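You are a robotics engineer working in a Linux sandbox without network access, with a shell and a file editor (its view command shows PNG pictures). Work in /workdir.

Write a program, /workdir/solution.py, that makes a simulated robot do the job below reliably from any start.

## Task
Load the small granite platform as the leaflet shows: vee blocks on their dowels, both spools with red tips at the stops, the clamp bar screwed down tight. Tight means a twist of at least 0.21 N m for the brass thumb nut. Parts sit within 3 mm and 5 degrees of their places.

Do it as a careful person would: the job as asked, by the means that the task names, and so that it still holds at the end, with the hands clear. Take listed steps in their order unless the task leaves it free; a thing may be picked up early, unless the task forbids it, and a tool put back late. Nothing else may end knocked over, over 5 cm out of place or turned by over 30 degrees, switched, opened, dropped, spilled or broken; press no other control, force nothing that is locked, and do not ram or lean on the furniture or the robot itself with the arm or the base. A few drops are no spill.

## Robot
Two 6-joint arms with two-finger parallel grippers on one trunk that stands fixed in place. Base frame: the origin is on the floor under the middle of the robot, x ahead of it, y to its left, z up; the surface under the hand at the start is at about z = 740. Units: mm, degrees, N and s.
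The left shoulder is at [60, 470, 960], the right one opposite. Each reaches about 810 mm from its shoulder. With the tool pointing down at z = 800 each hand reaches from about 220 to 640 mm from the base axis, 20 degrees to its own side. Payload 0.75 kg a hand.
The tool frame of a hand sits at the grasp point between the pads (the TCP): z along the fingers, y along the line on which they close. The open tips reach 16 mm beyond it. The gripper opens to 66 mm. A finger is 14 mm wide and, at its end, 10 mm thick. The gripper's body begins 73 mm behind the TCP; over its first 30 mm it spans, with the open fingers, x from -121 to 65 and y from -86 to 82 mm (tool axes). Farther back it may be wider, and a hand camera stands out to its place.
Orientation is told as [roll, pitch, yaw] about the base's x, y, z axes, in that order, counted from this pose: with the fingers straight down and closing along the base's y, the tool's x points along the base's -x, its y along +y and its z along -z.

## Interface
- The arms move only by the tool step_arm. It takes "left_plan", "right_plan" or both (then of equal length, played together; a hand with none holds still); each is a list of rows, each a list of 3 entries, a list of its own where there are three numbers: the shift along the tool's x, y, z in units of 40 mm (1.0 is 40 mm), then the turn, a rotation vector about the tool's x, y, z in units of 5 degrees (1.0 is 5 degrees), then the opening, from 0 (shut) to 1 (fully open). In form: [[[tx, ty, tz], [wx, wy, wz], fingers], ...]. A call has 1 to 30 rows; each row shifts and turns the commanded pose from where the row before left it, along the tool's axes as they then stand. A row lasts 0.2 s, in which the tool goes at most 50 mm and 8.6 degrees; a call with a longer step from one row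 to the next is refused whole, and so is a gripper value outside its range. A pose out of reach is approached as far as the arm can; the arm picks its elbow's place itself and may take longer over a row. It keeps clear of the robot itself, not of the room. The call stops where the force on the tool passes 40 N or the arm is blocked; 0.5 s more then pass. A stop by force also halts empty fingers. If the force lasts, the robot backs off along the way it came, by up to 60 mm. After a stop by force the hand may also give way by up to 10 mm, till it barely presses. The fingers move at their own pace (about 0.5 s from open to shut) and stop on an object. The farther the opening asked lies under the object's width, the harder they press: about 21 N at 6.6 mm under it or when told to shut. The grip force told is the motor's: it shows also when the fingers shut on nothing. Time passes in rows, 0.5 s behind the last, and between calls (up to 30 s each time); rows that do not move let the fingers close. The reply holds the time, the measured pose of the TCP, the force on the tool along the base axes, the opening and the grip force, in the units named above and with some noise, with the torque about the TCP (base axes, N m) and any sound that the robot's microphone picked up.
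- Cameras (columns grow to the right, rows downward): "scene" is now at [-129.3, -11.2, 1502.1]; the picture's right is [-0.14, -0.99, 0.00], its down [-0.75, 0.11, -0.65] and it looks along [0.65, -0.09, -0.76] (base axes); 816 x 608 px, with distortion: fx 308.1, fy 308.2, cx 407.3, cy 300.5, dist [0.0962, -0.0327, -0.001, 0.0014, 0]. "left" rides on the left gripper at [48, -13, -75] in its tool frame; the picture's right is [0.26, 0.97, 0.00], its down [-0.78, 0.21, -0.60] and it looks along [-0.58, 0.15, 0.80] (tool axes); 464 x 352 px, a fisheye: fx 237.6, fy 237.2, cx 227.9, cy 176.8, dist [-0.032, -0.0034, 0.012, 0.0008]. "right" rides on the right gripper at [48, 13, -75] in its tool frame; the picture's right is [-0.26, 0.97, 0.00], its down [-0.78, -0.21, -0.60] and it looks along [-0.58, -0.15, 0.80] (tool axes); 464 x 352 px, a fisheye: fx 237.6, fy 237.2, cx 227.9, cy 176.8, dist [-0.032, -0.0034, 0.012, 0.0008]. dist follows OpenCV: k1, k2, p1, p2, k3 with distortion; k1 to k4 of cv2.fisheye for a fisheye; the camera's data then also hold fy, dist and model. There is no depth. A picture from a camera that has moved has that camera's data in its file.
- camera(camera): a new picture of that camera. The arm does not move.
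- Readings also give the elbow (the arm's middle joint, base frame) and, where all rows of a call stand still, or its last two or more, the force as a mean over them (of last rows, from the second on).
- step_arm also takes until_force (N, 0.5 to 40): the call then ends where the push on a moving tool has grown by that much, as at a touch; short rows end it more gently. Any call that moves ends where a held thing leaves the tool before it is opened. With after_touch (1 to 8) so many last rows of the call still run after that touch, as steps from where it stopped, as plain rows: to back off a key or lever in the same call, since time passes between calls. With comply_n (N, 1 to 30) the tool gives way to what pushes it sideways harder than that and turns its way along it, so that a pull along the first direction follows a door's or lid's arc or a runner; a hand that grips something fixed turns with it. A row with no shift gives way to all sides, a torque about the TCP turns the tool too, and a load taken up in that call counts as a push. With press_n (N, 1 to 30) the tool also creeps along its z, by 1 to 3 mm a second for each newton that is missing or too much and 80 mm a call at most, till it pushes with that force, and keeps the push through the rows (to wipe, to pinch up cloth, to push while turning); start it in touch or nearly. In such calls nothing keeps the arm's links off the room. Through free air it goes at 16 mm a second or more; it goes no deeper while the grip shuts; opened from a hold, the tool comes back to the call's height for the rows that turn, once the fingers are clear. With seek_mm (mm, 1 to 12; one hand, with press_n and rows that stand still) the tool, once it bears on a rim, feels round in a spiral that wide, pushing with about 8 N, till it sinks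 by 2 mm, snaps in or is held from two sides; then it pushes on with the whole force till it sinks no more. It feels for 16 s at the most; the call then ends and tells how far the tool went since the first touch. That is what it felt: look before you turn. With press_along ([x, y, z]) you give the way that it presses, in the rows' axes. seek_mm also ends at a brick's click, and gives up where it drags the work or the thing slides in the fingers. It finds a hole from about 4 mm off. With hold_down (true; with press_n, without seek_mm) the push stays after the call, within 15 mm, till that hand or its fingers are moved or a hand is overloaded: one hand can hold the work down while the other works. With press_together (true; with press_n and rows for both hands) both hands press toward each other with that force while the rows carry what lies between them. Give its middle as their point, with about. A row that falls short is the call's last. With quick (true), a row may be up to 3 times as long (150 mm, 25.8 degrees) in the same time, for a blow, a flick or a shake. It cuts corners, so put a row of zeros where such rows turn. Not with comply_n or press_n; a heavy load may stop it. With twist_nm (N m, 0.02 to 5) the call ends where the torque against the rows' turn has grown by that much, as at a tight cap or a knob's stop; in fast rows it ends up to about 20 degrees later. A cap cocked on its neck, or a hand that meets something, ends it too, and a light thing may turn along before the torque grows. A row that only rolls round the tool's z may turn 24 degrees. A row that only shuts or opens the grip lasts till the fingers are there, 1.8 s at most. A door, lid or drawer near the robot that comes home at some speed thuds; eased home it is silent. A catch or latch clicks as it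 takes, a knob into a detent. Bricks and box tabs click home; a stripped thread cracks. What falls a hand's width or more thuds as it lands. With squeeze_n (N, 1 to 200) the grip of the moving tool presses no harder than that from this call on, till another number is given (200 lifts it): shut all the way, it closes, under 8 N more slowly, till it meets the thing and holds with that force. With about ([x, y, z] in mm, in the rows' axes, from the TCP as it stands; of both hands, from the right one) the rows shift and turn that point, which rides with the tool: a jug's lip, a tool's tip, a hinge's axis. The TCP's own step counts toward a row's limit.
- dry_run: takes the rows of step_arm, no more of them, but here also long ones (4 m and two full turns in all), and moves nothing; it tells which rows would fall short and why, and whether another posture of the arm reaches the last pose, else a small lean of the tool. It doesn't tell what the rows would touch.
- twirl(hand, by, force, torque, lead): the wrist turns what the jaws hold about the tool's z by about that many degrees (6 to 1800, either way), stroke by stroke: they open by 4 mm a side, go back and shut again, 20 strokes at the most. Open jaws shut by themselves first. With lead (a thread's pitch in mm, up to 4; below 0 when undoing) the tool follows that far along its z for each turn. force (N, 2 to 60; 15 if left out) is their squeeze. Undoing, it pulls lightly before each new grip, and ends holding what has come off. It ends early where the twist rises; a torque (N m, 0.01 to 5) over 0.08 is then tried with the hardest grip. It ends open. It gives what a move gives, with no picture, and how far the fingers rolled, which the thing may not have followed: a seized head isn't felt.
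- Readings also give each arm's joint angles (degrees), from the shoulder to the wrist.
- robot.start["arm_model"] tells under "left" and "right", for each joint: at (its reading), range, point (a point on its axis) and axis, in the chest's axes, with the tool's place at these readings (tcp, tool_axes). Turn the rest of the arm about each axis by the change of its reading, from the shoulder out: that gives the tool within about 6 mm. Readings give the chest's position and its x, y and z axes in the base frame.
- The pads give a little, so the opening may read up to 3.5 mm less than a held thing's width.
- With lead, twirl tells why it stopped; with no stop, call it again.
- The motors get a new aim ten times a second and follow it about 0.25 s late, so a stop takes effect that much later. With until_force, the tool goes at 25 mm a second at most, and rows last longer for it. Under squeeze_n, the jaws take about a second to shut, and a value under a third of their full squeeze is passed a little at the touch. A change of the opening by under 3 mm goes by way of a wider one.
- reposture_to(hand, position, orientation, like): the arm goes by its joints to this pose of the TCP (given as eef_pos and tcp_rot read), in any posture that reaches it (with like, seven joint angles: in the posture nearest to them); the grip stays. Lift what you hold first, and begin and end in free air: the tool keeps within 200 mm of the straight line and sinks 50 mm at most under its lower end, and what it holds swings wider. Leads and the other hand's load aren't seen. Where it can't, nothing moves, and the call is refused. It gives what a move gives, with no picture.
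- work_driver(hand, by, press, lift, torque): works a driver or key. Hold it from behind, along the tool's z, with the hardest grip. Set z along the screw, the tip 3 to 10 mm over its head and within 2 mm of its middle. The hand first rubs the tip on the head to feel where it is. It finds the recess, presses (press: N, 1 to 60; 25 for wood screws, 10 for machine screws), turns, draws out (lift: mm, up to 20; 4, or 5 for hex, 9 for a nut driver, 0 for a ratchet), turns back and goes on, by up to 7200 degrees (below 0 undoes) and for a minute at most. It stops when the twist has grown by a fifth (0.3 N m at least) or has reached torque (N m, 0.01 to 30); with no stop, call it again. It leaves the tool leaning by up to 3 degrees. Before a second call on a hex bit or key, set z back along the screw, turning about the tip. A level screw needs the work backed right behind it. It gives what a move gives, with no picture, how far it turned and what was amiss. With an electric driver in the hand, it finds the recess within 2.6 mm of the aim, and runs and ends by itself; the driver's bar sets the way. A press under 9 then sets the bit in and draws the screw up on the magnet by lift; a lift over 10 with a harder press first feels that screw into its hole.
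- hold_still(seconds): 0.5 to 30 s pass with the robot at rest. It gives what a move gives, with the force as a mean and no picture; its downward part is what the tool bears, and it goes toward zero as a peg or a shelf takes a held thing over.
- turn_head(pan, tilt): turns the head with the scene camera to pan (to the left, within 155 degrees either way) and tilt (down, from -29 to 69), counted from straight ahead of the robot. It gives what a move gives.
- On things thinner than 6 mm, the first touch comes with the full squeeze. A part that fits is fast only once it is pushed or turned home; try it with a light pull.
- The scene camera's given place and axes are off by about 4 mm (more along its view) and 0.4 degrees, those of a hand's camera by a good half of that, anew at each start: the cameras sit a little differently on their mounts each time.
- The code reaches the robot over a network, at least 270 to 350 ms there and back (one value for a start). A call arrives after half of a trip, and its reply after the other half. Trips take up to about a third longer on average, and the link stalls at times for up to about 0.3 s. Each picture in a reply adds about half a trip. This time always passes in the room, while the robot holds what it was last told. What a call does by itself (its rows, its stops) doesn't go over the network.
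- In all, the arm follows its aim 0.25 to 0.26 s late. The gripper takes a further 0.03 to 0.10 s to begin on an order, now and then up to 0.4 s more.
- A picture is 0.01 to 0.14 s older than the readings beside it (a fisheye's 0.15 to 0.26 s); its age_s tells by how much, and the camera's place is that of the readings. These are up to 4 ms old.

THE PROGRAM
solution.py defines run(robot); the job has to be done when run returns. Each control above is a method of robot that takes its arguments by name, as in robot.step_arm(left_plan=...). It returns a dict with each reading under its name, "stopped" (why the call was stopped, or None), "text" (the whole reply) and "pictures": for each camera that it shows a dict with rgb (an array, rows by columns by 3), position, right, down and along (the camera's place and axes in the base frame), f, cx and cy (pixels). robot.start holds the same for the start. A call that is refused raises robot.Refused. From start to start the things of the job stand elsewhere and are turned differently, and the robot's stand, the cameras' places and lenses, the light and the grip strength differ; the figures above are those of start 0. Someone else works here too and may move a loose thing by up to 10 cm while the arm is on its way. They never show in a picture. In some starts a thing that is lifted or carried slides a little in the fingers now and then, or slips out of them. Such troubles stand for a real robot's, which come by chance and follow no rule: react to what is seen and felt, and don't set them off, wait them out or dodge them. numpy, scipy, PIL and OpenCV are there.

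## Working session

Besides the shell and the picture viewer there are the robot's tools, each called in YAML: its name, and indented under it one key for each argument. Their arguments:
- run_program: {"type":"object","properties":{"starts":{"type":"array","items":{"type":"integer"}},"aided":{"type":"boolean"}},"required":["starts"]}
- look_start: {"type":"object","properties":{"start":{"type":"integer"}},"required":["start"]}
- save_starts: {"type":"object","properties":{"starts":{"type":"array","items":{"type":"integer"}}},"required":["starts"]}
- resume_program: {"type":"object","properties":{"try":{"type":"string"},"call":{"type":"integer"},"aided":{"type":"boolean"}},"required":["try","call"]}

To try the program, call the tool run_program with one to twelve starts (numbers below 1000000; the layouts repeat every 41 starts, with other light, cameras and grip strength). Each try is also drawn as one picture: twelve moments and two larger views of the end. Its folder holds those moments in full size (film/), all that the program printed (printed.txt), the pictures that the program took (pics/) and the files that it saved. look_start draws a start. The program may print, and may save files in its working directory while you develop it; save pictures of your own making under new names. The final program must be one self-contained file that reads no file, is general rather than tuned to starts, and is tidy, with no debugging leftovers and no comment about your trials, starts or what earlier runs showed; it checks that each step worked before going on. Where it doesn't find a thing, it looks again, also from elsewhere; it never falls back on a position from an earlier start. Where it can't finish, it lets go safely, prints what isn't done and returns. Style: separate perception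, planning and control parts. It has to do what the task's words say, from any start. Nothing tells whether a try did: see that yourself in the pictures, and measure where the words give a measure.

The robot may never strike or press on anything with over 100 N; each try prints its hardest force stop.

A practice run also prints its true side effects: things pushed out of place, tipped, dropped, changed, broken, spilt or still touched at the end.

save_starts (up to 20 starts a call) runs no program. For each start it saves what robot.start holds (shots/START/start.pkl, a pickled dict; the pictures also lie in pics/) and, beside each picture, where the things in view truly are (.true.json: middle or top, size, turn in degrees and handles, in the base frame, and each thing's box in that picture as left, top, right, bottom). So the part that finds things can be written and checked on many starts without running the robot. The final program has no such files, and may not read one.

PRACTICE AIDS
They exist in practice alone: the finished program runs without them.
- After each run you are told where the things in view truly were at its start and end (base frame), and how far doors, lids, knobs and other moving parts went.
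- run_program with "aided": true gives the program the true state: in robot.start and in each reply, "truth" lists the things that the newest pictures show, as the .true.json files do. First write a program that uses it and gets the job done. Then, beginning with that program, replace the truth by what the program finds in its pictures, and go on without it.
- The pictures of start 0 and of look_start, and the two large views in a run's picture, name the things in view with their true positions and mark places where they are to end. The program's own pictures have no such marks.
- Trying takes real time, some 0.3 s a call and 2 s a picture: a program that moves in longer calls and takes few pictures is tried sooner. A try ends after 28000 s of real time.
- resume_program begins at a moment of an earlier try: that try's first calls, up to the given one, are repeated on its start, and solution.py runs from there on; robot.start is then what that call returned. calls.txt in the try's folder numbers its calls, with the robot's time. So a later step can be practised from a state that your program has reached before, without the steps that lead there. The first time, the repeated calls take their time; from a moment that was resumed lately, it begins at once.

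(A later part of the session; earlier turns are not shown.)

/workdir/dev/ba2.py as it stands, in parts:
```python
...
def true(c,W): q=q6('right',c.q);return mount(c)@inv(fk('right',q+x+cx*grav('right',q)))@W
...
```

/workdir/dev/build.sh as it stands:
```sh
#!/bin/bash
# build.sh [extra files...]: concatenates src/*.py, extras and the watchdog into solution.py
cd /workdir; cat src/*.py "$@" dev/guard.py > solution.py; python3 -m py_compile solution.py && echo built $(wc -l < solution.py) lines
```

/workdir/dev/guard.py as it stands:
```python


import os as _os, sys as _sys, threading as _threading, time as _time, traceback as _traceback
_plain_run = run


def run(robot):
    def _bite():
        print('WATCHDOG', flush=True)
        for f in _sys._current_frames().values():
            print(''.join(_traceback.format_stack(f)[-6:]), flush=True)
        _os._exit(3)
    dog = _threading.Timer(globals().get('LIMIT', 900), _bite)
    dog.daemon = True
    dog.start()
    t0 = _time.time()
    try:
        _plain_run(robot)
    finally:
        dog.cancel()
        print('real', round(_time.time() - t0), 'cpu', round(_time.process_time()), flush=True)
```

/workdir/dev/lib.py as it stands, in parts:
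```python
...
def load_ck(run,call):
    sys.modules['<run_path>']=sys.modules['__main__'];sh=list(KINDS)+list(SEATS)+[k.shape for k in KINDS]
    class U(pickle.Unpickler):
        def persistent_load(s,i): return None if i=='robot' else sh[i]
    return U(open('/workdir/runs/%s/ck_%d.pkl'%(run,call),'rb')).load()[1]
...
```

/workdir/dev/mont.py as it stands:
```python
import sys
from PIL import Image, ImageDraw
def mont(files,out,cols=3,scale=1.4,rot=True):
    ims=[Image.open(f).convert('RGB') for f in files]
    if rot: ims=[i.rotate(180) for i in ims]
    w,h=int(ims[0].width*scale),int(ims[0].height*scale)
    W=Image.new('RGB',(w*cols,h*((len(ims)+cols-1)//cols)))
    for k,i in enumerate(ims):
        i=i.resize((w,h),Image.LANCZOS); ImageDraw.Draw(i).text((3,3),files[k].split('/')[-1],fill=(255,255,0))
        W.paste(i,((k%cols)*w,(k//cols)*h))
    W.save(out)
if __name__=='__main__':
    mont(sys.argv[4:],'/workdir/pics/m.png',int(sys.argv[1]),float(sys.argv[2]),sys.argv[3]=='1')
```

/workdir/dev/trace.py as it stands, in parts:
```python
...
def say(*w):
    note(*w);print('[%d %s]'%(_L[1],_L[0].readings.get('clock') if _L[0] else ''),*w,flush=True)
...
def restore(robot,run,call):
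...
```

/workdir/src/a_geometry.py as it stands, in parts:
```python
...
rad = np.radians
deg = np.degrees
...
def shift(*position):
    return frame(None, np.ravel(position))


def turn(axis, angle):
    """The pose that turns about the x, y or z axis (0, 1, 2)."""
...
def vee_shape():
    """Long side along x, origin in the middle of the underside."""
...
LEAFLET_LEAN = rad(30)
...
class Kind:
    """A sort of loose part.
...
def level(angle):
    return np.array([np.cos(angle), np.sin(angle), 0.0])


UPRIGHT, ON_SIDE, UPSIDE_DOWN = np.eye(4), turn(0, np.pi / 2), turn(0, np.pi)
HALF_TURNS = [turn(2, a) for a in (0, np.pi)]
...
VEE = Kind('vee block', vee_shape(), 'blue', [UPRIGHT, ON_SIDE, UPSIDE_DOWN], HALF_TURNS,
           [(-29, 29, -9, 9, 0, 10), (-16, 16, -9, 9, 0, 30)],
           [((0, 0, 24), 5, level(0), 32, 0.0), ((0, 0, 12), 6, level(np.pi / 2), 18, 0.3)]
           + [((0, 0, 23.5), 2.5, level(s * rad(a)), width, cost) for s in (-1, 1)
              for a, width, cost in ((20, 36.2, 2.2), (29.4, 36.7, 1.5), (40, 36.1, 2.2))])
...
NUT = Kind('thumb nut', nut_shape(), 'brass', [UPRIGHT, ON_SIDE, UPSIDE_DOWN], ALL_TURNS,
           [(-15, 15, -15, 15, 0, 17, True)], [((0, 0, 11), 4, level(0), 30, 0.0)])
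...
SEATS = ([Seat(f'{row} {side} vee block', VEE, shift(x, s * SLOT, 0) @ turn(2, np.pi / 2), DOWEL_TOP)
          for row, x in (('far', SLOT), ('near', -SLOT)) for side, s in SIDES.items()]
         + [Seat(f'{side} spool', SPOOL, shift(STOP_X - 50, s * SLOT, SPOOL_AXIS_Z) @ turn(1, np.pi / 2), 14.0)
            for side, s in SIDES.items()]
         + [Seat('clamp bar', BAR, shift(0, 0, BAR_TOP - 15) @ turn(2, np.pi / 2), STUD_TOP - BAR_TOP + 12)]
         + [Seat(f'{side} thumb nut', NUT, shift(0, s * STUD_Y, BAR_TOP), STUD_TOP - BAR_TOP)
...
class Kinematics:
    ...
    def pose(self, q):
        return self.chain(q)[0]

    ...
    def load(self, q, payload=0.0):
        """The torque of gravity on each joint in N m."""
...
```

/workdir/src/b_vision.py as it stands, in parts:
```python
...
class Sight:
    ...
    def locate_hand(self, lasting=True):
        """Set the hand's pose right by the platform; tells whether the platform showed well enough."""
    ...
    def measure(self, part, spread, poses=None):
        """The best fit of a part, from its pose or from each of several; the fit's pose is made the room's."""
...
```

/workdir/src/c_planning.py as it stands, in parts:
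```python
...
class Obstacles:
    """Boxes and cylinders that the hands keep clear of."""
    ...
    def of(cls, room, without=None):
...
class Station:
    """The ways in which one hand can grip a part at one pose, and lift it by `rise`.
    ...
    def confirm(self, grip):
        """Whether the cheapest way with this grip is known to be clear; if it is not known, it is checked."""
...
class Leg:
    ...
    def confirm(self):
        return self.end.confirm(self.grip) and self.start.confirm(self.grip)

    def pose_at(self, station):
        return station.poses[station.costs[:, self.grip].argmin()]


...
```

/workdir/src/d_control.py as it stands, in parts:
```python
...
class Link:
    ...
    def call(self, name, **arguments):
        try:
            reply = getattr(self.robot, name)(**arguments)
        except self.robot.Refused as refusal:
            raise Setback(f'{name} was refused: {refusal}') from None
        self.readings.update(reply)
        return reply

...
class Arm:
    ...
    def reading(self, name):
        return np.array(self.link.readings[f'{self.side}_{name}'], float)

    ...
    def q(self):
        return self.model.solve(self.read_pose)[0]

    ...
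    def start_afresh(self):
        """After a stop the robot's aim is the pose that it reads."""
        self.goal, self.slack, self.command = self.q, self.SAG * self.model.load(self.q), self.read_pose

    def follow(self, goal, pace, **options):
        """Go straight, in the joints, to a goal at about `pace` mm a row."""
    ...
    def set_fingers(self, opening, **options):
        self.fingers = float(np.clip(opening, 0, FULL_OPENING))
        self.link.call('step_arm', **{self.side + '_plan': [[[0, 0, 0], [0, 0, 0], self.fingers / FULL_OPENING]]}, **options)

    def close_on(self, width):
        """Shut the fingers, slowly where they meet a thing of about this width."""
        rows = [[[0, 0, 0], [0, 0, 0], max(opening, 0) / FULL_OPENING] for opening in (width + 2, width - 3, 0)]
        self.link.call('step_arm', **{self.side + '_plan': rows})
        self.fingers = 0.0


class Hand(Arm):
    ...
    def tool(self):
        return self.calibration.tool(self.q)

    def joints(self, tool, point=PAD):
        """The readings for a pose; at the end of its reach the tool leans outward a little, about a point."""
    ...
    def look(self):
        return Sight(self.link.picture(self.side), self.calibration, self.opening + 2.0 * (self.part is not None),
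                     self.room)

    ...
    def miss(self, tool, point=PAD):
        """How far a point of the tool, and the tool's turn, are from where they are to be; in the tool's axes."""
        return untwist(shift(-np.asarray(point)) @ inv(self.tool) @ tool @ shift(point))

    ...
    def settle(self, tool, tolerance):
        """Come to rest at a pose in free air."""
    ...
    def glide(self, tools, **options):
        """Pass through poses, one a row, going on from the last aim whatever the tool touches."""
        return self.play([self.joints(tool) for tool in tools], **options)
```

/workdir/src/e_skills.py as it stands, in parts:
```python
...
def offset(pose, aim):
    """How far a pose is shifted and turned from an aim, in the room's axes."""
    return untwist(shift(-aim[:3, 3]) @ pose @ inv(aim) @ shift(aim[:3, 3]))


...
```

View /workdir/pics/m.png

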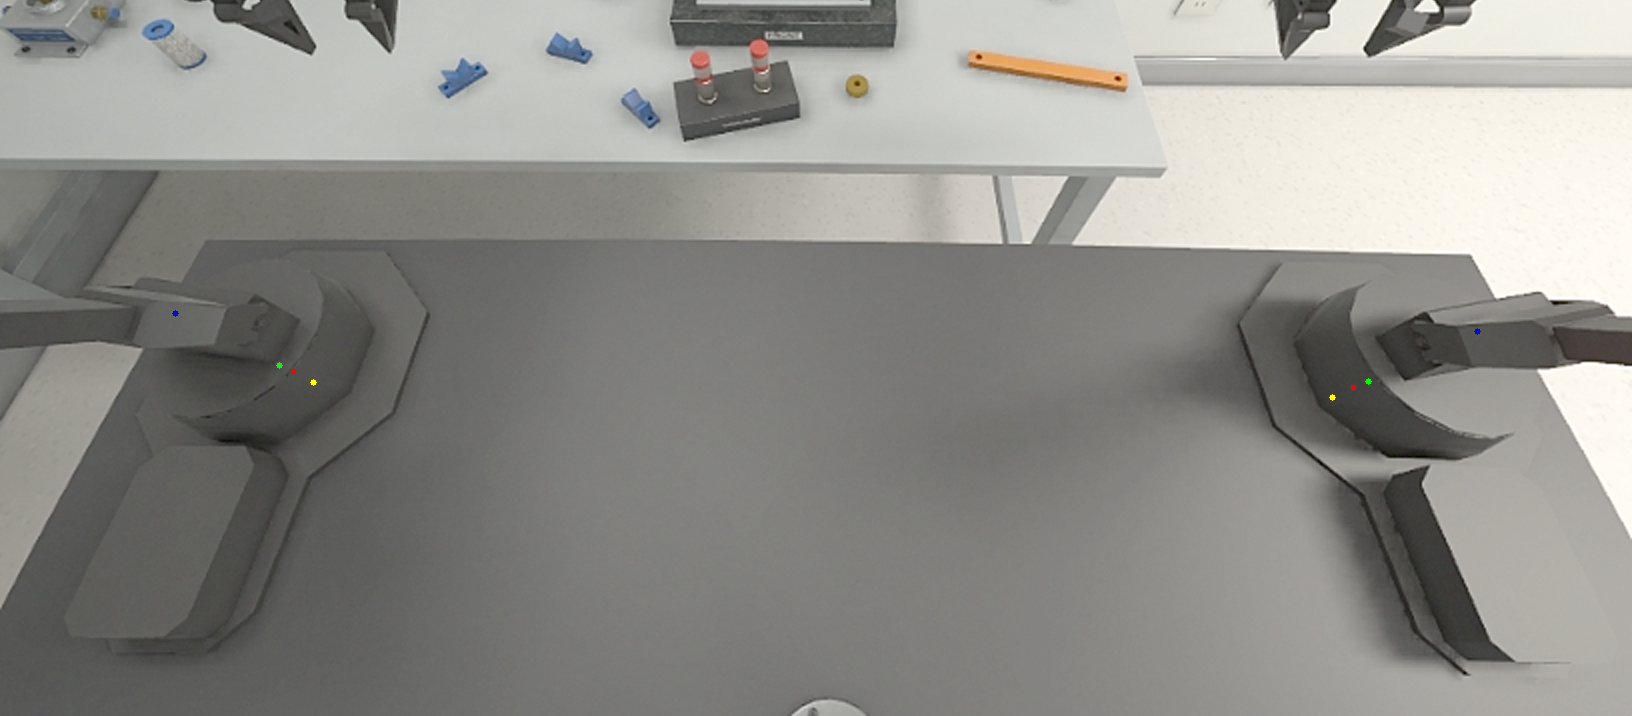

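```bash
cd /workdir; cat > dev/t16.py <<'E'
exec(open('/workdir/dev/lib.py').read())
job=load_ck('016_start8',19)
for h in job.hands: h.calibration.errors[:]=0;h.calibration.local=np.eye(4)
room=job.room;room.loose=[];room.pallet=None
K=Kind('v',vee_shape(),'blue',[UPRIGHT],HALF_TURNS,VEE.bulk,
 [((0,0,24),5,level(0),32,0),((0,0,25),2,level(0),32,0),((0,0,12),6,level(np.pi/2),18,0),((11,0,20),4,level(np.pi/2),18,0),((-11,0,20),4,level(np.pi/2),18,0),((0,0,23),5,level(rad(29.4)),36.7,0),((0,0,23),5,level(rad(-29.4)),36.7,0)])
for px,py in ((495,-40),(495,10),(545,-40),(545,10),(545,110),(595,-40),(595,53),(595,10),(595,110)):
    room.platform=shift(px,py,808);room.leaflet=shift(px+170,py,740)@turn(1,LEAFLET_LEAN);ob=Obstacles.of(room)
    for seat in SEATS[:4]:
        out=[]
        for h in job.hands:
            st=Station(h,K,room.platform@seat.pose,18,3.5,ob)
            for p in range(7):
                for _ in range(200):
                    c=st.costs.min(0)[p*72:p*72+72];g=p*72+c.argmin()
                    if not np.isfinite(c.min()) or st.confirm(g):break
                c=st.costs.min(0)[g];a=g%72*5;out.append('%4.1f/%-3d'%(c,a if a<180 else a-360) if np.isfinite(c) else '   -    ')
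            out.append('|')
        print(px,'%4d'%py,seat.name[:10],*out)
E
python3 dev/t16.py
```

```text
495  -40 far left v  6.4/30   3.0/-60    -        -        -        -      2.6/-25 |  5.3/30   2.9/-60    -        -        -      0.4/-30    -     |
495  -40 far right     -        -        -        -        -        -      1.8/-50 |  1.1/25   0.7/25     -        -        -      0.1/-15  1.2/40  |
495  -40 near left   0.3/25   0.2/20   1.0/-15  0.3/-25  0.2/20     -      0.1/-15 |  0.2/20   0.2/20   0.2/15   0.1/15   0.1/-15  0.1/-15    -     |
495  -40 near right    -        -      0.9/-40  0.8/35   0.7/-40    -      0.5/35  |  0.0/0    0.0/0    0.0/0    0.0/0    0.0/0    0.0/0    0.0/0   |
495   10 far left v  1.1/25   0.7/25     -        -        -        -      0.2/-20 |    -        -        -        -        -      0.8/40     -     |
495   10 far right     -      3.4/-60    -        -        -        -      0.5/35  |  1.7/30   2.0/25     -        -        -      0.6/-25    -     |
495   10 near left   0.0/5    0.0/5    0.0/5    0.0/-10  0.0/-5   0.1/15   0.0/-5  |  1.0/45   1.0/45   0.5/-35  0.5/25   0.4/-30  0.3/25     -     |
495   10 near right  0.5/35   0.5/35   0.3/-25  0.3/25   0.3/-25    -      0.2/20  |  0.1/10   0.1/10   0.1/-10  0.1/-15  0.1/15   0.0/-10  1.1/30  |
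545  -40 far left v    -      3.9/-60    -        -        -        -        -     |    -      3.5/-60    -        -        -      0.7/40     -     |
545  -40 far right     -        -        -        -        -        -        -     |  1.6/30   1.9/25     -        -        -      0.6/-25    -     |
545  -40 near left   0.6/35   0.6/35     -        -      5.5/25     -      0.3/-25 |  0.5/35   0.5/35   0.6/-35  0.5/30   0.4/-30  0.3/-25    -     |
545  -40 near right    -        -        -        -      5.1/-45    -      0.9/45  |  0.0/10   0.0/10   0.2/10   0.1/-15  0.1/15   0.0/-10  0.3/25  |
545   10 far left v  4.8/30   2.9/-60    -        -        -        -      3.0/-25 |    -        -        -        -        -      2.7/-50    -     |
545   10 far right     -        -        -        -        -        -      1.3/45  |    -      3.0/-60    -        -        -        -        -     |
545   10 near left   0.2/20   0.2/20   1.3/-15  0.3/-25  0.3/20   2.7/45   0.1/-15 |  2.5/60   2.3/60   2.2/-45  1.7/-50  1.6/-40  0.5/35     -     |
545   10 near right  1.2/50   1.2/50   1.0/-40  1.0/35   0.7/-40    -      0.4/30  |  0.3/25   0.3/25   4.5/-15  0.8/-25  1.7/25   0.2/-20    -     |
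545  110 far left v  1.1/25   0.7/25     -        -        -      0.4/30   0.1/-15 |    -        -        -        -        -        -        -     |
545  110 far right   1.8/30   2.7/25     -        -        -        -      0.4/-30 |    -        -        -        -        -        -        -     |
545  110 near left   0.0/0    0.0/0    0.0/0    0.0/0    0.0/0    0.0/0    0.0/0   |    -        -        -        -        -        -        -     |
545  110 near right  0.1/15   0.1/15   0.1/15   0.0/10   0.1/-15  0.5/30   0.0/-10 |    -        -        -        -        -      0.9/45     -     |
595  -40 far left v    -        -        -        -        -        -        -     |    -        -        -        -        -      2.6/-50    -     |
595  -40 far right     -        -        -        -        -        -        -     |    -      2.9/-60    -        -        -        -        -     |
595  -40 near left   1.5/50   1.4/50     -        -        -        -      0.6/35  |  1.3/50   1.2/50   4.3/-45  3.6/-50  3.3/-45  0.5/-35    -     |
595  -40 near right    -        -        -        -        -        -      1.7/55  |  0.3/25   0.3/25     -      3.0/-25  3.4/25   0.2/-20  3.5/50  |
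595   53 far left v    -      2.9/-60    -        -        -        -        -     |    -        -        -        -        -        -        -     |
595   53 far right     -        -        -        -        -        -      1.7/-50 |    -        -        -        -        -        -        -     |
595   53 near left   0.2/20   0.2/20   5.1/-15  1.5/-25  2.2/25   1.7/45   0.2/-20 |    -        -        -        -        -      2.3/60     -     |
595   53 near right  1.0/45   0.9/45   2.7/-45  2.2/-50  2.2/-40    -      0.5/-35 |  2.1/60   2.0/60     -        -        -      0.7/40     -     |
595   10 far left v    -      3.3/-60    -        -        -        -        -     |    -        -        -        -        -        -        -     |
595   10 far right     -        -        -        -        -        -        -     |    -        -        -        -        -        -        -     |
595   10 near left   0.5/35   0.5/30     -        -        -        -      0.3/-25 |    -        -        -        -        -      1.0/45     -     |
595   10 near right    -        -        -        -        -        -      0.8/40  |  0.7/40   0.7/40     -        -        -      0.4/-30    -     |
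595  110 far left v  1.6/30   1.3/25     -        -        -      4.0/-50  0.7/-25 |    -        -        -        -        -        -        -     |
595  110 far right     -      3.0/-60    -        -        -        -      0.7/-40 |    -        -        -        -        -        -        -     |
595  110 near left   0.0/10   0.0/10   0.2/10   0.2/-20  0.1/15   0.1/15   0.0/-10 |    -        -        -        -        -        -        -     |
595  110 near right  0.3/25   0.3/25   0.6/-35  0.5/30   0.5/-30    -      0.2/-20 |    -        -        -        -        -      1.5/55     -     |
```

```bash
cd /workdir; for r in runs/01[2-6]*; do echo "== $r"; cat $r/log.txt $r/printed.txt 2>/dev/null | grep -E "leg .*vee|gripped .* of 3[56]|held 3[345]|left the tool|gripped 1[678]" | sed 's/  */ /g; s/F \[.*//' | cut -c1-110; done
```

```text
== runs/012_start0
[21 55.1] leg far left vee block right 6 330 True 2.6
== runs/012_start17
[21 52.6] leg far left vee block left 3 340 True 1.8
[37 78.0] gripped 36.1 of 36.7 21.8
[62 129.0] leg far right vee block left 3 35 True 2.5
[72 145.7] gripped 17.9 of 36.7 21.8
== runs/012_start18
[21 54.1] leg far left vee block left 3 340 True 1.8
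[28 68.9] gripped 35.7 of 36.7 32.9
[30 70.4] held 35.7 moved [ 0.1 0. -0.4] [ 0. 0.9 -0.1] 
[34 82.4] held 35.6 moved [0.3 0. 0. ] [ 0.3 -0.8 0.2] 
[37 87.1] held 35.6 moved [ 0.1 -0. -0.1] [-0.1 -0.3 0.1] 
[39 90.8] held 35.6 moved [ 0. -0. 0.] [-0.1 -0.1 -0. ] 
[41 93.3] held 35.6 moved [ 0.2 -0.1 -0.3] [-0.5 -0.2 0.1] 
[48 106.4] leg far right vee block left 3 35 True 2.6
[55 118.1] gripped 36.0 of 36.7 33.2
[79 160.2] leg near left vee block left 0 5 True 0.0
[114 223.4] leg near right vee block left 0 30 True 1.0
== runs/013_start0
[21 57.3] leg far left vee block right 6 330 True 2.5
[33 76.0] gripped 35.9 of 36.7 20.3
[35 77.5] held 35.9 moved [ 1.5 -0.1 0.7] [-0.5 0.7 -0.7] 
[39 85.6] held 35.7 moved [0.4 0.2 0.8] [-1.6 -0.3 -3.6] 
[42 89.2] held 35.7 moved [ 0.4 0.1 -0.3] [ 0.1 -1.1 -0.4] 
[44 92.2] held 35.7 moved [-0.3 -0.1 0.3] [-0.3 -0.5 0.2] 
[46 95.0] held 35.7 moved [-0. 0. -0.1] [0.2 0.6 0. ] 
[53 107.4] leg far right vee block right 0 25 True 2.1
[88 169.3] leg near left vee block left 0 20 True 0.4
[149 252.4] leg near right vee block left 0 0 False 1.5
[173 307.0] leg near right vee block right 0 0 True 0.0
== runs/013_start1
[21 53.6] leg far left vee block left 4 315 True 5.4
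[30 70.4] gripped 34.8 of 36.1 30.0
[32 71.9] held 34.8 moved [ 0. -0. -2.1] [-0.7 -0.1 0. ] 
[36 83.4] held 34.8 moved [-0.2 -0.1 0.6] [ 0.4 0.3 -0.1] 
[41 91.8] held 34.8 moved [-0. 0.2 0.1] [-0.6 0.6 -2. ] 
[45 99.5] held 34.7 moved [-0. -0.1 0.1] [-0.6 -0.7 0. ] 
== runs/013_start17
[21 51.3] leg far left vee block left 0 25 True 1.4
[71 130.7] leg far right vee block left 3 35 True 2.5
[79 145.4] gripped 35.9 of 36.7 21.8
[81 146.9] held 35.9 moved [-1. 0.3 0. ] [-0.5 -1.4 -0.2] 
[86 162.1] held 35.7 moved [-0.6 0.4 2.3] [-0.9 2. 3.7] 
[89 165.6] held 35.7 moved [ 0.5 -0.3 -1.2] [-0. -0.2 0.3] 
[91 168.6] held 35.9 moved [ 0.4 -0.3 -0.8] [ 0.1 -1.3 0. ] 
== runs/013_start18
[21 55.3] leg far left vee block left 0 25 True 1.4
[95 160.7] leg far right vee block left 3 35 True 2.5
[102 176.6] gripped 35.8 of 36.7 32.0
[104 178.1] held 35.8 moved [-0.8 -0. -2.4] [-0.7 -1. 0.6] 
[109 194.8] held 35.8 moved [-0.2 0. 0.2] [-0.1 -0.1 0.1] 
[111 197.3] held 35.8 moved [-0.1 0. 0.1] [ 0. 0.1 -0.1] 
[114 200.5] held 35.8 moved [ 0. -0. -0.] [ 0. -0.1 0. ] 
[116 203.5] held 35.8 moved [ 0.1 0. -0.1] [ 0.3 -0.5 0. ] 
[122 210.2] held 35.8 moved [-0. 0. 0.1] [ 0.1 -0.4 0. ] 
[126 214.5] held 35.8 moved [-0. 0. 0.1] [ 0. -0. -0.] 
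[128 216.4] held 35.8 moved [ 0. 0. -0.] [ 0. -0. 0.] 
[130 218.3] held 35.8 moved [ 0. -0. -0.] [0. 0.1 0. ] 
[132 220.6] held 35.8 moved [ 0. -0. -0.1] [-0. -0.1 -0. ] 
[134 223.6] held 35.8 moved [-0. 0. 0.1] [ 0. 0.1 -0. ] 
[137 226.6] held 35.8 moved [-0. 0. 0.1] [-0. -0. 0.] 
[140 229.8] held 35.8 moved [ 0.1 -0. -0.1] [ 0. -0.1 0. ] 
[144 234.4] held 35.7 moved [-0. 0. 0.1] [0. 0. 0.] 
[146 237.5] held 35.7 moved [ 0. -0. -0.] [ 0. -0. -0.] 
[151 243.0] held 35.7 moved [-0. 0. 0.1] [-0. 0.1 0.1] 
[153 244.9] held 35.7 moved [ 0.1 -0.1 -0.2] [ 0. -0. 0.1] 
[156 248.1] held 35.7 moved [-0.1 0. 0.1] [-0. 0. -0.1] 
[161 253.7] held 35.7 moved [-0. 0. 0.1] [-0. -0. -0.] 
[163 255.8] held 35.7 moved [-0. 0. 0.] [0. 0. 0.] 
[165 258.9] held 35.7 moved [ 0. -0. -0.1] [ 0. -0.1 -0. ] 
[167 261.6] held 35.7 moved [-0.1 0.1 0.2] [-0.1 0. -0.1] 
[174 277.2] leg near left vee block left 0 5 True 0.0
== runs/013_start2
[21 52.2] leg far left vee block left 4 330 True 3.0
[31 71.5] gripped 35.0 of 36.1 27.2
[33 72.9] held 35.0 moved [-0.4 0. -1.9] [-0.1 -0.3 -0.4] 
[37 83.0] held 35.0 moved [-0. -0.1 0. ] [-0.2 0.5 -0.2] 
[42 91.7] held 35.0 moved [-0.1 -0. -0.1] [-0.2 0.4 -0.2] 
[44 97.7] held 35.0 moved [-0.1 -0. 0.1] [-0.1 -0.3 -0.1] 
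[46 104.3] held 35.0 moved [-0.1 -0. 0.1] [-0.1 0.1 -0.2] 
[53 120.9] leg far right vee block left 3 315 True 3.5
[60 137.2] gripped 36.0 of 36.7 27.5
[83 190.8] leg near left vee block left 0 15 True 0.3
[161 297.7] leg near right vee block left 1 320 True 2.0
[168 313.3] gripped 18.0 of 18.0 28.3
== runs/014_start18
== runs/015_start0
[21 55.5] leg far right vee block left 0 0 False 2.3
[44 113.6] leg far right vee block right 0 350 True 0.8
== runs/015_start1
[21 53.6] leg far left vee block left 4 315 True 5.3
[28 68.7] gripped 17.3 of 36.1 29.7
== runs/015_start18
[21 55.0] leg near left vee block left 0 5 True 0.0
== runs/016_start0
[21 59.1] leg far left vee block right 6 330 True 2.5
[28 71.5] gripped 35.7 of 36.7 21.1
[30 73.0] held 35.7 moved [-0.2 -0.1 -0.8] [ 0.4 0.5 -0.2] 
[34 81.1] held 35.7 moved [ 0.3 0. -0.2] [ 0.1 -0.7 -0.3] 
[36 83.2] held 35.7 moved [ 0.1 0. -0.3] [ 0.1 -0.2 -0. ] 
[38 84.9] held 35.7 moved [0. 0. 0.1] [-0. -0.1 -0. ] 
[40 86.9] held 35.7 moved [-0.1 -0. 0.1] [-0. 0.1 0. ] 
[43 93.2] held 35.7 moved [-0.2 -0. 0.4] [-0. -6.6 0.1] 
[53 113.0] leg near left vee block left 0 20 True 0.4
== runs/016_start1
[21 53.1] leg far left vee block left 4 310 True 5.5
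[28 67.4] gripped 35.1 of 36.1 29.3
[29 69.2] . step_arm left 3 [667.4 382.1 792.8] 
<run_path>.Setback: the left hand stopped: stopped in row 3 (left hand): the held thing left the tool; the com
== runs/016_start18
== runs/016_start2
== runs/016_start8
[21 52.4] leg far left vee block left 4 320 True 3.7
[31 70.7] gripped 35.4 of 36.1 26.8
[33 72.1] held 35.4 moved [-0.3 0.1 0. ] [-0.2 0.8 -1.2] 
[37 80.9] held 34.5 moved [-1. 0.2 0.7] [-1.4 1.4 -3.7] 
[39 83.3] held 34.5 SLID moved [ 0.2 -0.4 0.1] [-1.9 -0.6 0.4] 
[41 89.0] . step_arm left 16 [585.4 17.6 855.7] 
== runs/016_start9
```

```bash
cd /workdir; cat > dev/x8.py <<'E'

LIMIT=500
def run(robot):
    job,leg=restore(robot,'016_start18',74);hand=leg.hand;seat=leg.seat;pose=leg.pose_at(leg.end);part=hand.part
    part.pose=hand.tool@hand.held
    for k in range(9):
        r=job.link.call('twirl',hand='right',by=360,force=15,lead=1.25,torque=0.25)
        say(r['text'][:900])
        hand.start_afresh();hand.part=None
        s=hand.look();s.locate_hand(False);f=s.measure(part,[1,1,3,1,1,1]);part.pose=f.pose
        say('nut',round(f.share,2),offset(f.pose,pose)[:3],'tool',(hand.tool[:3,3]-pose[:3,3]))
E
dev/build.sh dev/trace.py dev/x8.py
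```

```text
built 1717 lines
```

resume_program:
  try: "016_start18"
  call: 74

```text
start 18: the program ran to its end; ended at 356 s after 18 calls; force stops 0; side effects: pf nut1 is still touched; picture: runs/017_start18/film.png
truly, at the start (base frame, mm): blue vee block middle [364.0, 433.0, 755.0], turned 118.0 degrees; blue vee block middle [322.0, 217.0, 755.0], turned -14.0 degrees; blue vee block middle [558.0, 233.0, 755.0], turned -164.0 degrees; blue vee block middle [438.0, 298.0, 755.0], turned -169.0 degrees; red-tipped spool middle [338.0, 135.0, 803.0], turned -89.0 degrees; red-tipped spool middle [339.0, 65.0, 803.0], turned -89.0 degrees; orange clamp bar middle [351.0, -220.0, 747.0], turned 126.0 degrees; brass thumb nut middle [469.0, -185.0, 748.0], turned -55.0 degrees; brass thumb nut middle [343.0, -365.0, 748.0], turned -176.0 degrees; twin spool pallet middle [338.0, 100.0, 757.0], turned -89.0 degrees
truly, at the end (base frame, mm): blue vee block middle [364.0, 433.0, 755.0], turned 118.0 degrees; blue vee block middle [322.0, 217.0, 755.0], turned -14.0 degrees; blue vee block middle [558.0, 233.0, 755.0], turned -164.0 degrees; blue vee block middle [438.0, 298.0, 755.0], turned -169.0 degrees; red-tipped spool middle [338.0, 135.0, 803.0], turned -89.0 degrees; red-tipped spool middle [339.0, 65.0, 803.0], turned -89.0 degrees; orange clamp bar middle [495.0, 11.0, 859.0], turned -90.0 degrees; brass thumb nut middle [469.0, -185.0, 748.0], turned -55.0 degrees; brass thumb nut middle [495.0, -78.0, 883.0], turned -10.0 degrees; twin spool pallet middle [338.0, 100.0, 757.0], turned -89.0 degrees; leaflet middle [768.0, -92.0, 873.0], turned -93.0 degrees; new element middle [375.0, 780.0, 771.0], turned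 -90.0 degrees
_rot: [0.0, -0.2, 0.1]
left_ft_force: [0.2, 0.0, 0.0]
left_ft_torque: [0.04, 0.01, -0.02]
left_opening: 65.8
left_grasp_force: 0.1
left_joint angles: [9.3, -23.6, 0.0, 122.6, 0.0, 80.8, 9.4]
left_elbow: [-2.2, 479.7, 1257.9]
right_eef_pos: [480.1, -93.7, 820.9]
right_tcp_rot: [-0.7, -0.2, -132.9]
right_ft_force: [-4.0, -0.4, 2.5]
right_ft_torque: [-0.85, -1.2, 0.22]
right_opening: 38.5
right_grasp_force: 17.5
right_joint angles: [41.6, 52.5, 0.0, 52.0, 0.7, 75.7, 174.3]
right_elbow: [266.2, -289.9, 1094.9]
chest position: [-0.3, 0.0, 960.0]
chest axes: [[1.0, 0.0, 0.0003], [0.0, 1.0, 0.0], [-0.0003, 0.0, 1.0]]
head pan, tilt: [0.1, 51.6]
fingers rolled: 0.0
strokes: 0
stopped: the jaws are shut, and hold nothing
[88 351.0] nut 0.39 [-0.1 -0.6  9.2] tool [-14.6 -17.3 -43.5]
[89 353.1] clock: 353.1
left_eef_pos: [288.4, 432.4, 1012.2]
left_tcp_rot: [0.0, -0.2, 0.1]
left_ft_force: [-0.3, 0.4, -0.1]
left_ft_torque: [0.0, 0.01, 0.01]
left_opening: 65.8
left_grasp_force: 0.1
left_joint angles: [9.3, -23.6, 0.0, 122.6, 0.0, 80.8, 9.4]
left_elbow: [-2.2, 479.7, 1257.9]
right_eef_pos: [480.1, -93.8, 820.9]
right_tcp_rot: [-0.5, 0.0, -133.0]
right_ft_force: [2.3, 6.5, 6.8]
right_ft_torque: [-1.28, -0.72, 0.19]
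right_opening: 38.3
right_grasp_force: 17.0
right_joint angles: [41.7, 52.3, 0.0, 52.4, 0.5, 75.3, 174.5]
right_elbow: [263.5, -288.1, 1095.6]
chest position: [-0.4, 0.0, 960.0]
chest axes: [[1.0, 0.0, 0.0003], [0.0, 1.0, 0.0], [-0.0003, 0.0, 1.0]]
head pan, tilt: [0.1, 51.6]
fingers rolled: 0.0
strokes: 0
stopped: the jaws are shut, and hold nothing
[90 353.1] nut 0.48 [-0.4 -0.6  9. ] tool [-14.6 -18.  -43.5]
[91 355.2] clock: 355.2
left_eef_pos: [288.4, 432.4, 1012.2]
left_tcp_rot: [0.0, -0.2, 0.1]
left_ft_force: [0.4, -0.1, 0.5]
left_ft_torque: [0.0, 0.0, 0.02]
left_opening: 65.8
left_grasp_force: 0.0
left_joint angles: [9.3, -23.6, 0.0, 122.6, 0.0, 80.8, 9.4]
left_elbow: [-2.2, 479.7, 1257.9]
right_eef_pos: [480.2, -94.1, 821.0]
right_tcp_rot: [-0.3, 0.0, -132.8]
right_ft_force: [-3.0, 1.8, 3.7]
right_ft_torque: [-0.77, -0.79, 0.18]
right_opening: 38.0
right_grasp_force: 16.5
right_joint angles: [41.7, 52.2, 0.0, 52.5, 0.3, 75.3, 174.4]
right_elbow: [263.5, -288.1, 1095.6]
chest position: [-0.4, 0.0, 960.0]
chest axes: [[1.0, 0.0, 0.0003], [0.0, 1.0, 0.0], [-0.0003, 0.0, 1.0]]
head pan, tilt: [0.1, 51.6]
fingers rolled: 0.0
strokes: 0
stopped: the jaws are shut, and hold nothing
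[92 355.2] nut 0.47 [-0.5 -0.7  9. ] tool [-14.4 -18.  -43.3]
real 184 cpu 5
```

```bash
cd /workdir; grep -vE "^left_|^chest|^head|elbow" runs/017_start18/log.txt | cut -c1-220 | head -90; python3 dev/mont.py 3 1.2 1 runs/016_start18/c0074_right.jpg runs/017_start18/c0076_right.jpg runs/017_start18/c0078_right.jpg runs/017_start18/c0080_right.jpg runs/017_start18/c0082_right.jpg runs/017_start18/c0084_right.jpg
```

```text
[75 222.1]       . twirl right 0 [494.9 -78.  862. ] F [5.3 4.8 1.2] T [-1.   1.4  0.3] o 65.8 0.0  
[75 222.1] clock: 222.1
right_eef_pos: [494.9, -78.0, 862.0]
right_tcp_rot: [-3.6, 2.9, -134.3]
right_ft_force: [5.3, 4.8, 1.2]
right_mean force: [3.52, 3.68, 1.85]
right_ft_torque: [-0.1, 0.14, 0.03]
right_opening: 65.8
right_grasp_force: 0.0
right_joint angles: [40.7, 53.9, 0.0, 41.3, 3.9, 82.1, 174.5]
fingers rolled: 12.0
strokes: 3
[76 222.1] nut 0.73 [-0.  -0.1  8.1] tool [ 1.3 -2.  -2.4]
[77 277.3]       . twirl right 0 [494.4 -75.3 875.8] F [ 0.3 -0.9 -0.9] T [ 0.5 -1.7 -0.4] o 65.8 0.0 the force on the tool changed by as much as was asked; the commanded pose is now the measured one 
[77 277.3] clock: 277.3
right_eef_pos: [494.4, -75.3, 875.8]
right_tcp_rot: [-2.9, 4.2, -107.5]
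right_ft_force: [0.3, -0.9, -0.9]
right_ft_torque: [0.05, -0.17, -0.04]
right_opening: 65.8
right_grasp_force: 0.0
right_joint angles: [40.7, 54.9, 0.0, 36.8, 4.6, 86.2, 147.9]
stopped: the force on the tool changed by as much as was asked; the commanded pose is now the measured one
fingers rolled: 2.0
strokes: 2
[78 277.3] nut 0.67 [-0.5 -0.3  7.6] tool [ 0.3  0.6 11.6]
[79 308.6]       . twirl right 0 [484.  -81.7 858.8] F [-9.8 -5.1 -0.6] T [-1.8 -3.3  0.8] o 27.8 15.5 the arm has no room for the strokes 
[79 308.6] clock: 308.6
right_eef_pos: [484.0, -81.7, 858.8]
right_tcp_rot: [-3.7, -0.1, -133.7]
right_ft_force: [-9.8, -5.1, -0.6]
right_ft_torque: [-0.18, -0.33, 0.08]
right_opening: 27.8
right_grasp_force: 15.5
right_joint angles: [41.2, 54.0, 0.0, 41.8, 3.7, 84.6, 174.5]
fingers rolled: 3.0
strokes: 3
stopped: the arm has no room for the strokes
[80 308.6] nut 0.59 [0.  0.1 8.2] tool [-10.   -5.3  -5.4]
[81 344.6]       . twirl right 0 [480.5 -92.7 820.3] F [-2.7 -2.  -1.1] T [-6.7 -6.2  1.7] o 42.1 14.1 the grip shut on nothing 
[81 344.6] clock: 344.6
right_eef_pos: [480.5, -92.7, 820.3]
right_tcp_rot: [-1.9, 0.2, -133.8]
right_ft_force: [-2.7, -2.0, -1.1]
right_mean force: [-2.29, -1.92, -0.53]
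right_ft_torque: [-0.67, -0.62, 0.17]
right_opening: 42.1
right_grasp_force: 14.1
right_joint angles: [41.2, 52.6, 0.0, 52.0, 2.0, 75.4, 174.5]
fingers rolled: 2.0
strokes: 2
stopped: the grip shut on nothing
[82 344.6] nut 0.42 [ 0.1 -0.5  9. ] tool [-14.  -16.  -43.9]
[83 346.7]       . twirl right 0 [480.4 -93.2 820.5] F [1.4 1.4 3.1] T [-11.1  -8.4   2.2] o 40.5 17.3 the jaws are shut, and hold nothing 
[83 346.7] clock: 346.7
right_eef_pos: [480.4, -93.2, 820.5]
right_tcp_rot: [-1.4, 0.0, -133.3]
right_ft_force: [1.4, 1.4, 3.1]
right_ft_torque: [-1.11, -0.84, 0.22]
right_opening: 40.5
right_grasp_force: 17.3
right_joint angles: [41.4, 52.5, 0.0, 52.0, 1.5, 75.6, 174.3]
fingers rolled: 0.0
strokes: 0
stopped: the jaws are shut, and hold nothing
[84 346.7] nut 0.41 [ 0.  -0.5  9.1] tool [-14.3 -16.7 -43.7]
[85 348.9]       . twirl right 0 [480.2 -93.3 820.8] F [-10.1  -6.4  -1.6] T [-7.1 -9.5  1.8] o 39.9 16.5 the jaws are shut, and hold nothing 
[85 348.9] clock: 348.9
right_eef_pos: [480.2, -93.3, 820.8]
right_tcp_rot: [-1.1, -0.1, -133.3]
right_ft_force: [-10.1, -6.4, -1.6]
right_ft_torque: [-0.71, -0.95, 0.18]
right_opening: 39.9
right_grasp_force: 16.5
right_joint angles: [41.5, 52.5, 0.0, 52.0, 1.1, 75.7, 174.4]
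fingers rolled: 0.0
strokes: 0
stopped: the jaws are shut, and hold nothing
[86 348.9] nut 0.39 [ 0.1 -0.6  9.1] tool [-14.4 -17.2 -43.4]
[87 351.0]       . twirl right 0 [480.1 -93.7 820.9] F [-4.  -0.4  2.5] T [ -8.5 -12.    2.2] o 38.5 17.5 the jaws are shut, and hold nothing 
[87 351.0] clock: 351.0
right_eef_pos: [480.1, -93.7, 820.9]
right_tcp_rot: [-0.7, -0.2, -132.9]
right_ft_force: [-4.0, -0.4, 2.5]
right_ft_torque: [-0.85, -1.2, 0.22]
right_opening: 38.5
right_grasp_force: 17.5
right_joint angles: [41.6, 52.5, 0.0, 52.0, 0.7, 75.7, 174.3]
fingers rolled: 0.0
strokes: 0
```

View /workdir/pics/m.png

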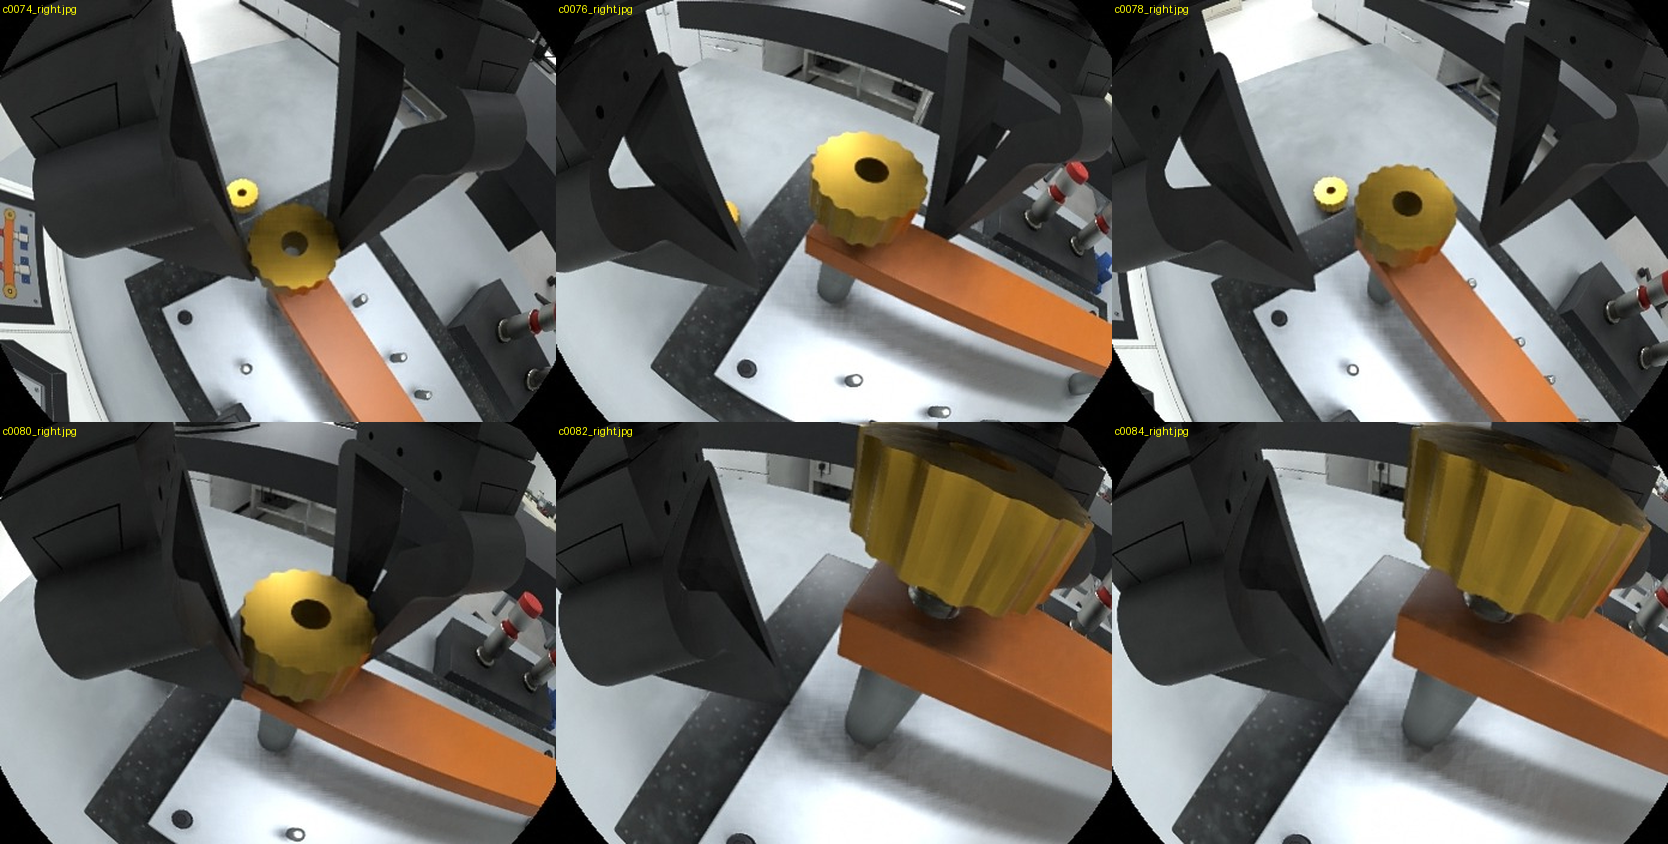

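```bash
cd /workdir; cat > dev/x8.py <<'E'

LIMIT=900
def tnut(r,near):
    t=[x for x in r.get('truth',{}).get('things',[]) if 'nut' in x.get('name','')] if isinstance(r.get('truth'),dict) else [x for x in r.get('truth',[]) if 'nut' in str(x)]
    return t
def run(robot):
    job,leg=restore(robot,'016_start18',74);hand=leg.hand;seat=leg.seat;pose=leg.pose_at(leg.end);part=hand.part
    part.pose=shift(0,0,8)@pose;hand.part=None;job.room.loose.append(part)
    hand.set_fingers(39)
    grip=NUT.grips[0]
    phis=np.arange(0,360,7.5);qs=[hand.calibration.joints(pose@turn(2,rad(-p))@grip)[0] for p in phis]
    k0=int(np.argmin([abs(deg(q[5])+70) for q in qs]));phis=phis[k0]+np.arange(0,143,7.5)
    say(deg(hand.calibration.joints(pose@turn(2,rad(-phis[0]))@grip)[0]),deg(hand.calibration.joints(pose@turn(2,rad(-phis[-1]))@grip)[0]))
    h=8.0
    tool=lambda p,h:shift(0,0,h)@pose@turn(2,rad(-p))@grip
    hand.follow(hand.joints(tool(phis[0],h)),30)
    for k in range(22):
        s=hand.look();s.locate_hand(False);f=s.measure(part,[.5,.5,2,.5,.5,.5]);part.pose=f.pose;h=max(offset(f.pose,pose)[2],-0.5)
        say(k,'nut',round(f.share,2),offset(f.pose,pose)[:3],'miss',hand.miss(tool(phis[0],h))[:3],str(tnut(job.link.readings,0))[:400] if k==0 else [(t.get('middle'),t.get('turn')) for t in tnut(job.link.readings,0)])
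        hand.settle(tool(phis[0],h),1.5)
        hand.close_on(30)
        T=[round(float(hand.reading('ft_torque')[2]),2)];o=[hand.opening]
        for seg in (phis[1:8],phis[8:14],phis[14:]):
            hand.glide([tool(p,h-(p-phis[0])/360*1.25) for p in seg]);T.append(round(float(hand.reading('ft_torque')[2]),2));o.append(hand.opening)
        say('   T',T,o,hand.reading('ft_force'),hand.miss(tool(phis[-1],h))[:3],job.link.readings.get('sound'))
        hand.set_fingers(39)
        hand.glide([tool(p,h-.4) for p in phis[-2::-1]])
E
dev/build.sh dev/trace.py dev/x8.py; python3 -c "
import json;d=json.load(open('/workdir/shots/18/pics/000_scene.true.json'));print([t for t in d['things'] if 'nut' in str(t)])"
```

```text
built 1733 lines
[{'name': 'brass thumb nut', 'centre': [469.0, -185.0, 748.0], 'size': [30.0, 30.0, 17.0], 'yaw': -55.0, 'tilt': 0, 'foot_top_z': [740.0, 757.0], 'box': [480, 294, 492, 307]}, {'name': 'brass thumb nut', 'centre': [343.0, -365.0, 748.0], 'size': [30.0, 30.0, 17.0], 'yaw': -176.0, 'tilt': 0, 'foot_top_z': [740.0, 757.0], 'box': [569, 339, 585, 354]}]
```

resume_program:
  try: "016_start18"
  call: 74
  aided: true

```text
start 18: the program ran to its end; ended at 561 s after 190 calls; force stops 7, the hardest at 56 N; side effects: none; picture: runs/018_start18/film.png
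truly, at the start (base frame, mm): blue vee block middle [364.0, 433.0, 755.0], turned 118.0 degrees; blue vee block middle [322.0, 217.0, 755.0], turned -14.0 degrees; blue vee block middle [558.0, 233.0, 755.0], turned -164.0 degrees; blue vee block middle [438.0, 298.0, 755.0], turned -169.0 degrees; red-tipped spool middle [338.0, 135.0, 803.0], turned -89.0 degrees; red-tipped spool middle [339.0, 65.0, 803.0], turned -89.0 degrees; orange clamp bar middle [351.0, -220.0, 747.0], turned 126.0 degrees; brass thumb nut middle [469.0, -185.0, 748.0], turned -55.0 degrees; brass thumb nut middle [343.0, -365.0, 748.0], turned -176.0 degrees; twin spool pallet middle [338.0, 100.0, 757.0], turned -89.0 degrees
truly, at the end (base frame, mm): blue vee block middle [364.0, 433.0, 755.0], turned 118.0 degrees; blue vee block middle [322.0, 217.0, 755.0], turned -14.0 degrees; blue vee block middle [558.0, 233.0, 755.0], turned -164.0 degrees; blue vee block middle [438.0, 298.0, 755.0], turned -169.0 degrees; red-tipped spool middle [338.0, 135.0, 803.0], turned -89.0 degrees; red-tipped spool middle [339.0, 65.0, 803.0], turned -89.0 degrees; orange clamp bar middle [494.0, 9.0, 859.0], turned -90.0 degrees; brass thumb nut middle [469.0, -185.0, 748.0], turned -55.0 degrees; brass thumb nut middle [495.0, -78.0, 875.0], turned -48.0 degrees; twin spool pallet middle [338.0, 100.0, 757.0], turned -89.0 degrees; leaflet middle [768.0, -92.0, 873.0], turned -93.0 degrees; new element middle [375.0, 780.0, 771.0], turned -90.0 degrees
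None), (None, None)]
[155 331.6]    T [-0.01, 0.02, 0.04, 0.03] [28.4, 28.4, 28.3, 28.3] [ -8.   -8.7 -18.6] [ 1.9 -0.3 -0.6] None
[158 337.6] 10 nut 0.59 [-0.1  1.3  1.5] miss [-0.9  0.8 -1.2] [(None, None), (None, None)]
[162 348.1]    T [0.06, 0.05, 0.04, 0.07] [29.0, 29.0, 29.2, 29.2] [13.9 13.3 -2.3] [-0.8 -0.2 -4.8] None
[165 354.2] 11 nut 0.49 [-0.   1.3  0.5] miss [-0.3  2.1  6.7] [(None, None), (None, None)]
[171 365.6]    T [0.06, 0.03, 0.09, 0.04] [29.3, 29.3, 29.3, 29.3] [13.3 11.6 -2. ] [ 0.7 -0.2 -6.4] None
[174 371.8] 12 nut 0.56 [-0.   1.3  0.4] miss [-0.6 -1.   0.6] [(None, None), (None, None)]
[178 380.5]    T [0.03, 0.06, 0.06, 0.03] [28.3, 28.3, 28.3, 28.3] [ 2.5  2.7 -0.9] [ 0.3 -0.4 -0.8] None
[181 386.5] 13 nut 0.56 [ 0.1  1.4 -0.3] miss [1.2 1.1 0.4] [(None, None), (None, None)]
[186 397.5]    T [0.01, 0.06, 0.03, 0.01] [0.0, 0.0, 0.0, 0.0] [-7.  -5.4 -1.4] [ 2.5 -2.4 15. ] None
[189 403.5] 14 nut 0.59 [ 0.1  1.2 -0.4] miss [1.  1.5 9.6] [(None, None), (None, None)]
[194 414.1]    T [-0.01, 0.03, 0.0, 0.09] [28.5, 28.5, 28.5, 28.4] [2.2 2.3 0.8] [ 1.7 -0.4  2.2] None
[197 420.3] 15 nut 0.56 [-0.   1.1 -0.5] miss [-0.8  0.2 -7.3] [(None, None), (None, None)]
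[205 434.7]    T [0.03, 0.04, 0.15, -0.09] [29.0, 29.0, 28.9, 27.1] [ 9.8  4.5 -1.1] [ 8.1 -0.3  4.9] None
[208 440.6] 16 nut 0.47 [ 0.1  1.1 -0.9] miss [ 1.9  0.5 -0.1] [(None, None), (None, None)]
[213 450.8]    T [-0.02, 0.13, -0.07, -0.05] [28.7, 26.5, 0.0, 0.0] [-11.   -9.   -1.6] [18.1  8.  10.4] None
[216 457.6] 17 nut 0.58 [ 0.   1.2 -1.4] miss [ 0.4  2.3 12. ] [(None, None), (None, None)]
[222 469.6]    T [0.02, 0.5, 0.03, 0.01] [29.0, 27.8, 6.3, 0.1] [14.  12.3  0.3] [ 1.   2.6 14.9] None
[225 475.6] 18 nut 0.67 [ 0.   1.1 -1.5] miss [-0.4 -1.2 20.7] [(None, None), (None, None)]
[231 487.6]    T [0.04, 0.18, 0.45, -0.03] [28.6, 28.7, 28.6, 0.0] [5.2 4.9 1. ] [18.4  2.9  1.9] None
[234 493.9] 19 nut 0.59 [ 0.   1.1 -1.4] miss [ 1.8  3.4 17.3] [(None, None), (None, None)]
[239 504.7]    T [0.05, 0.4, 0.21, -0.04] [28.9, 28.2, 25.1, 0.0] [2.6 2.8 1.1] [18.4  1.6  2.3] None
[242 511.0] 20 nut 0.61 [ 0.1  1.1 -1.5] miss [ 3.4  2.7 16.3] [(None, None), (None, None)]
[250 525.4]    T [0.12, 0.05, 0.0, 0.02] [28.1, 0.0, 0.0, 0.0] [12.7 13.1  5.5] [ 12.2 -18.    3.9] None
[253 528.1] 21 nut 0.56 [0.3 0.2 0.6] miss [ 11.5 -34.7   2.7] [(None, None), (None, None)]
[262 554.8]    T [0.03, 0.01, 0.06, 0.02] [0.0, 0.0, 0.0, 0.0] [ 7.7  7.9 -0.5] [ 2.  -2.1 10.4] None
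real 395 cpu 13
```

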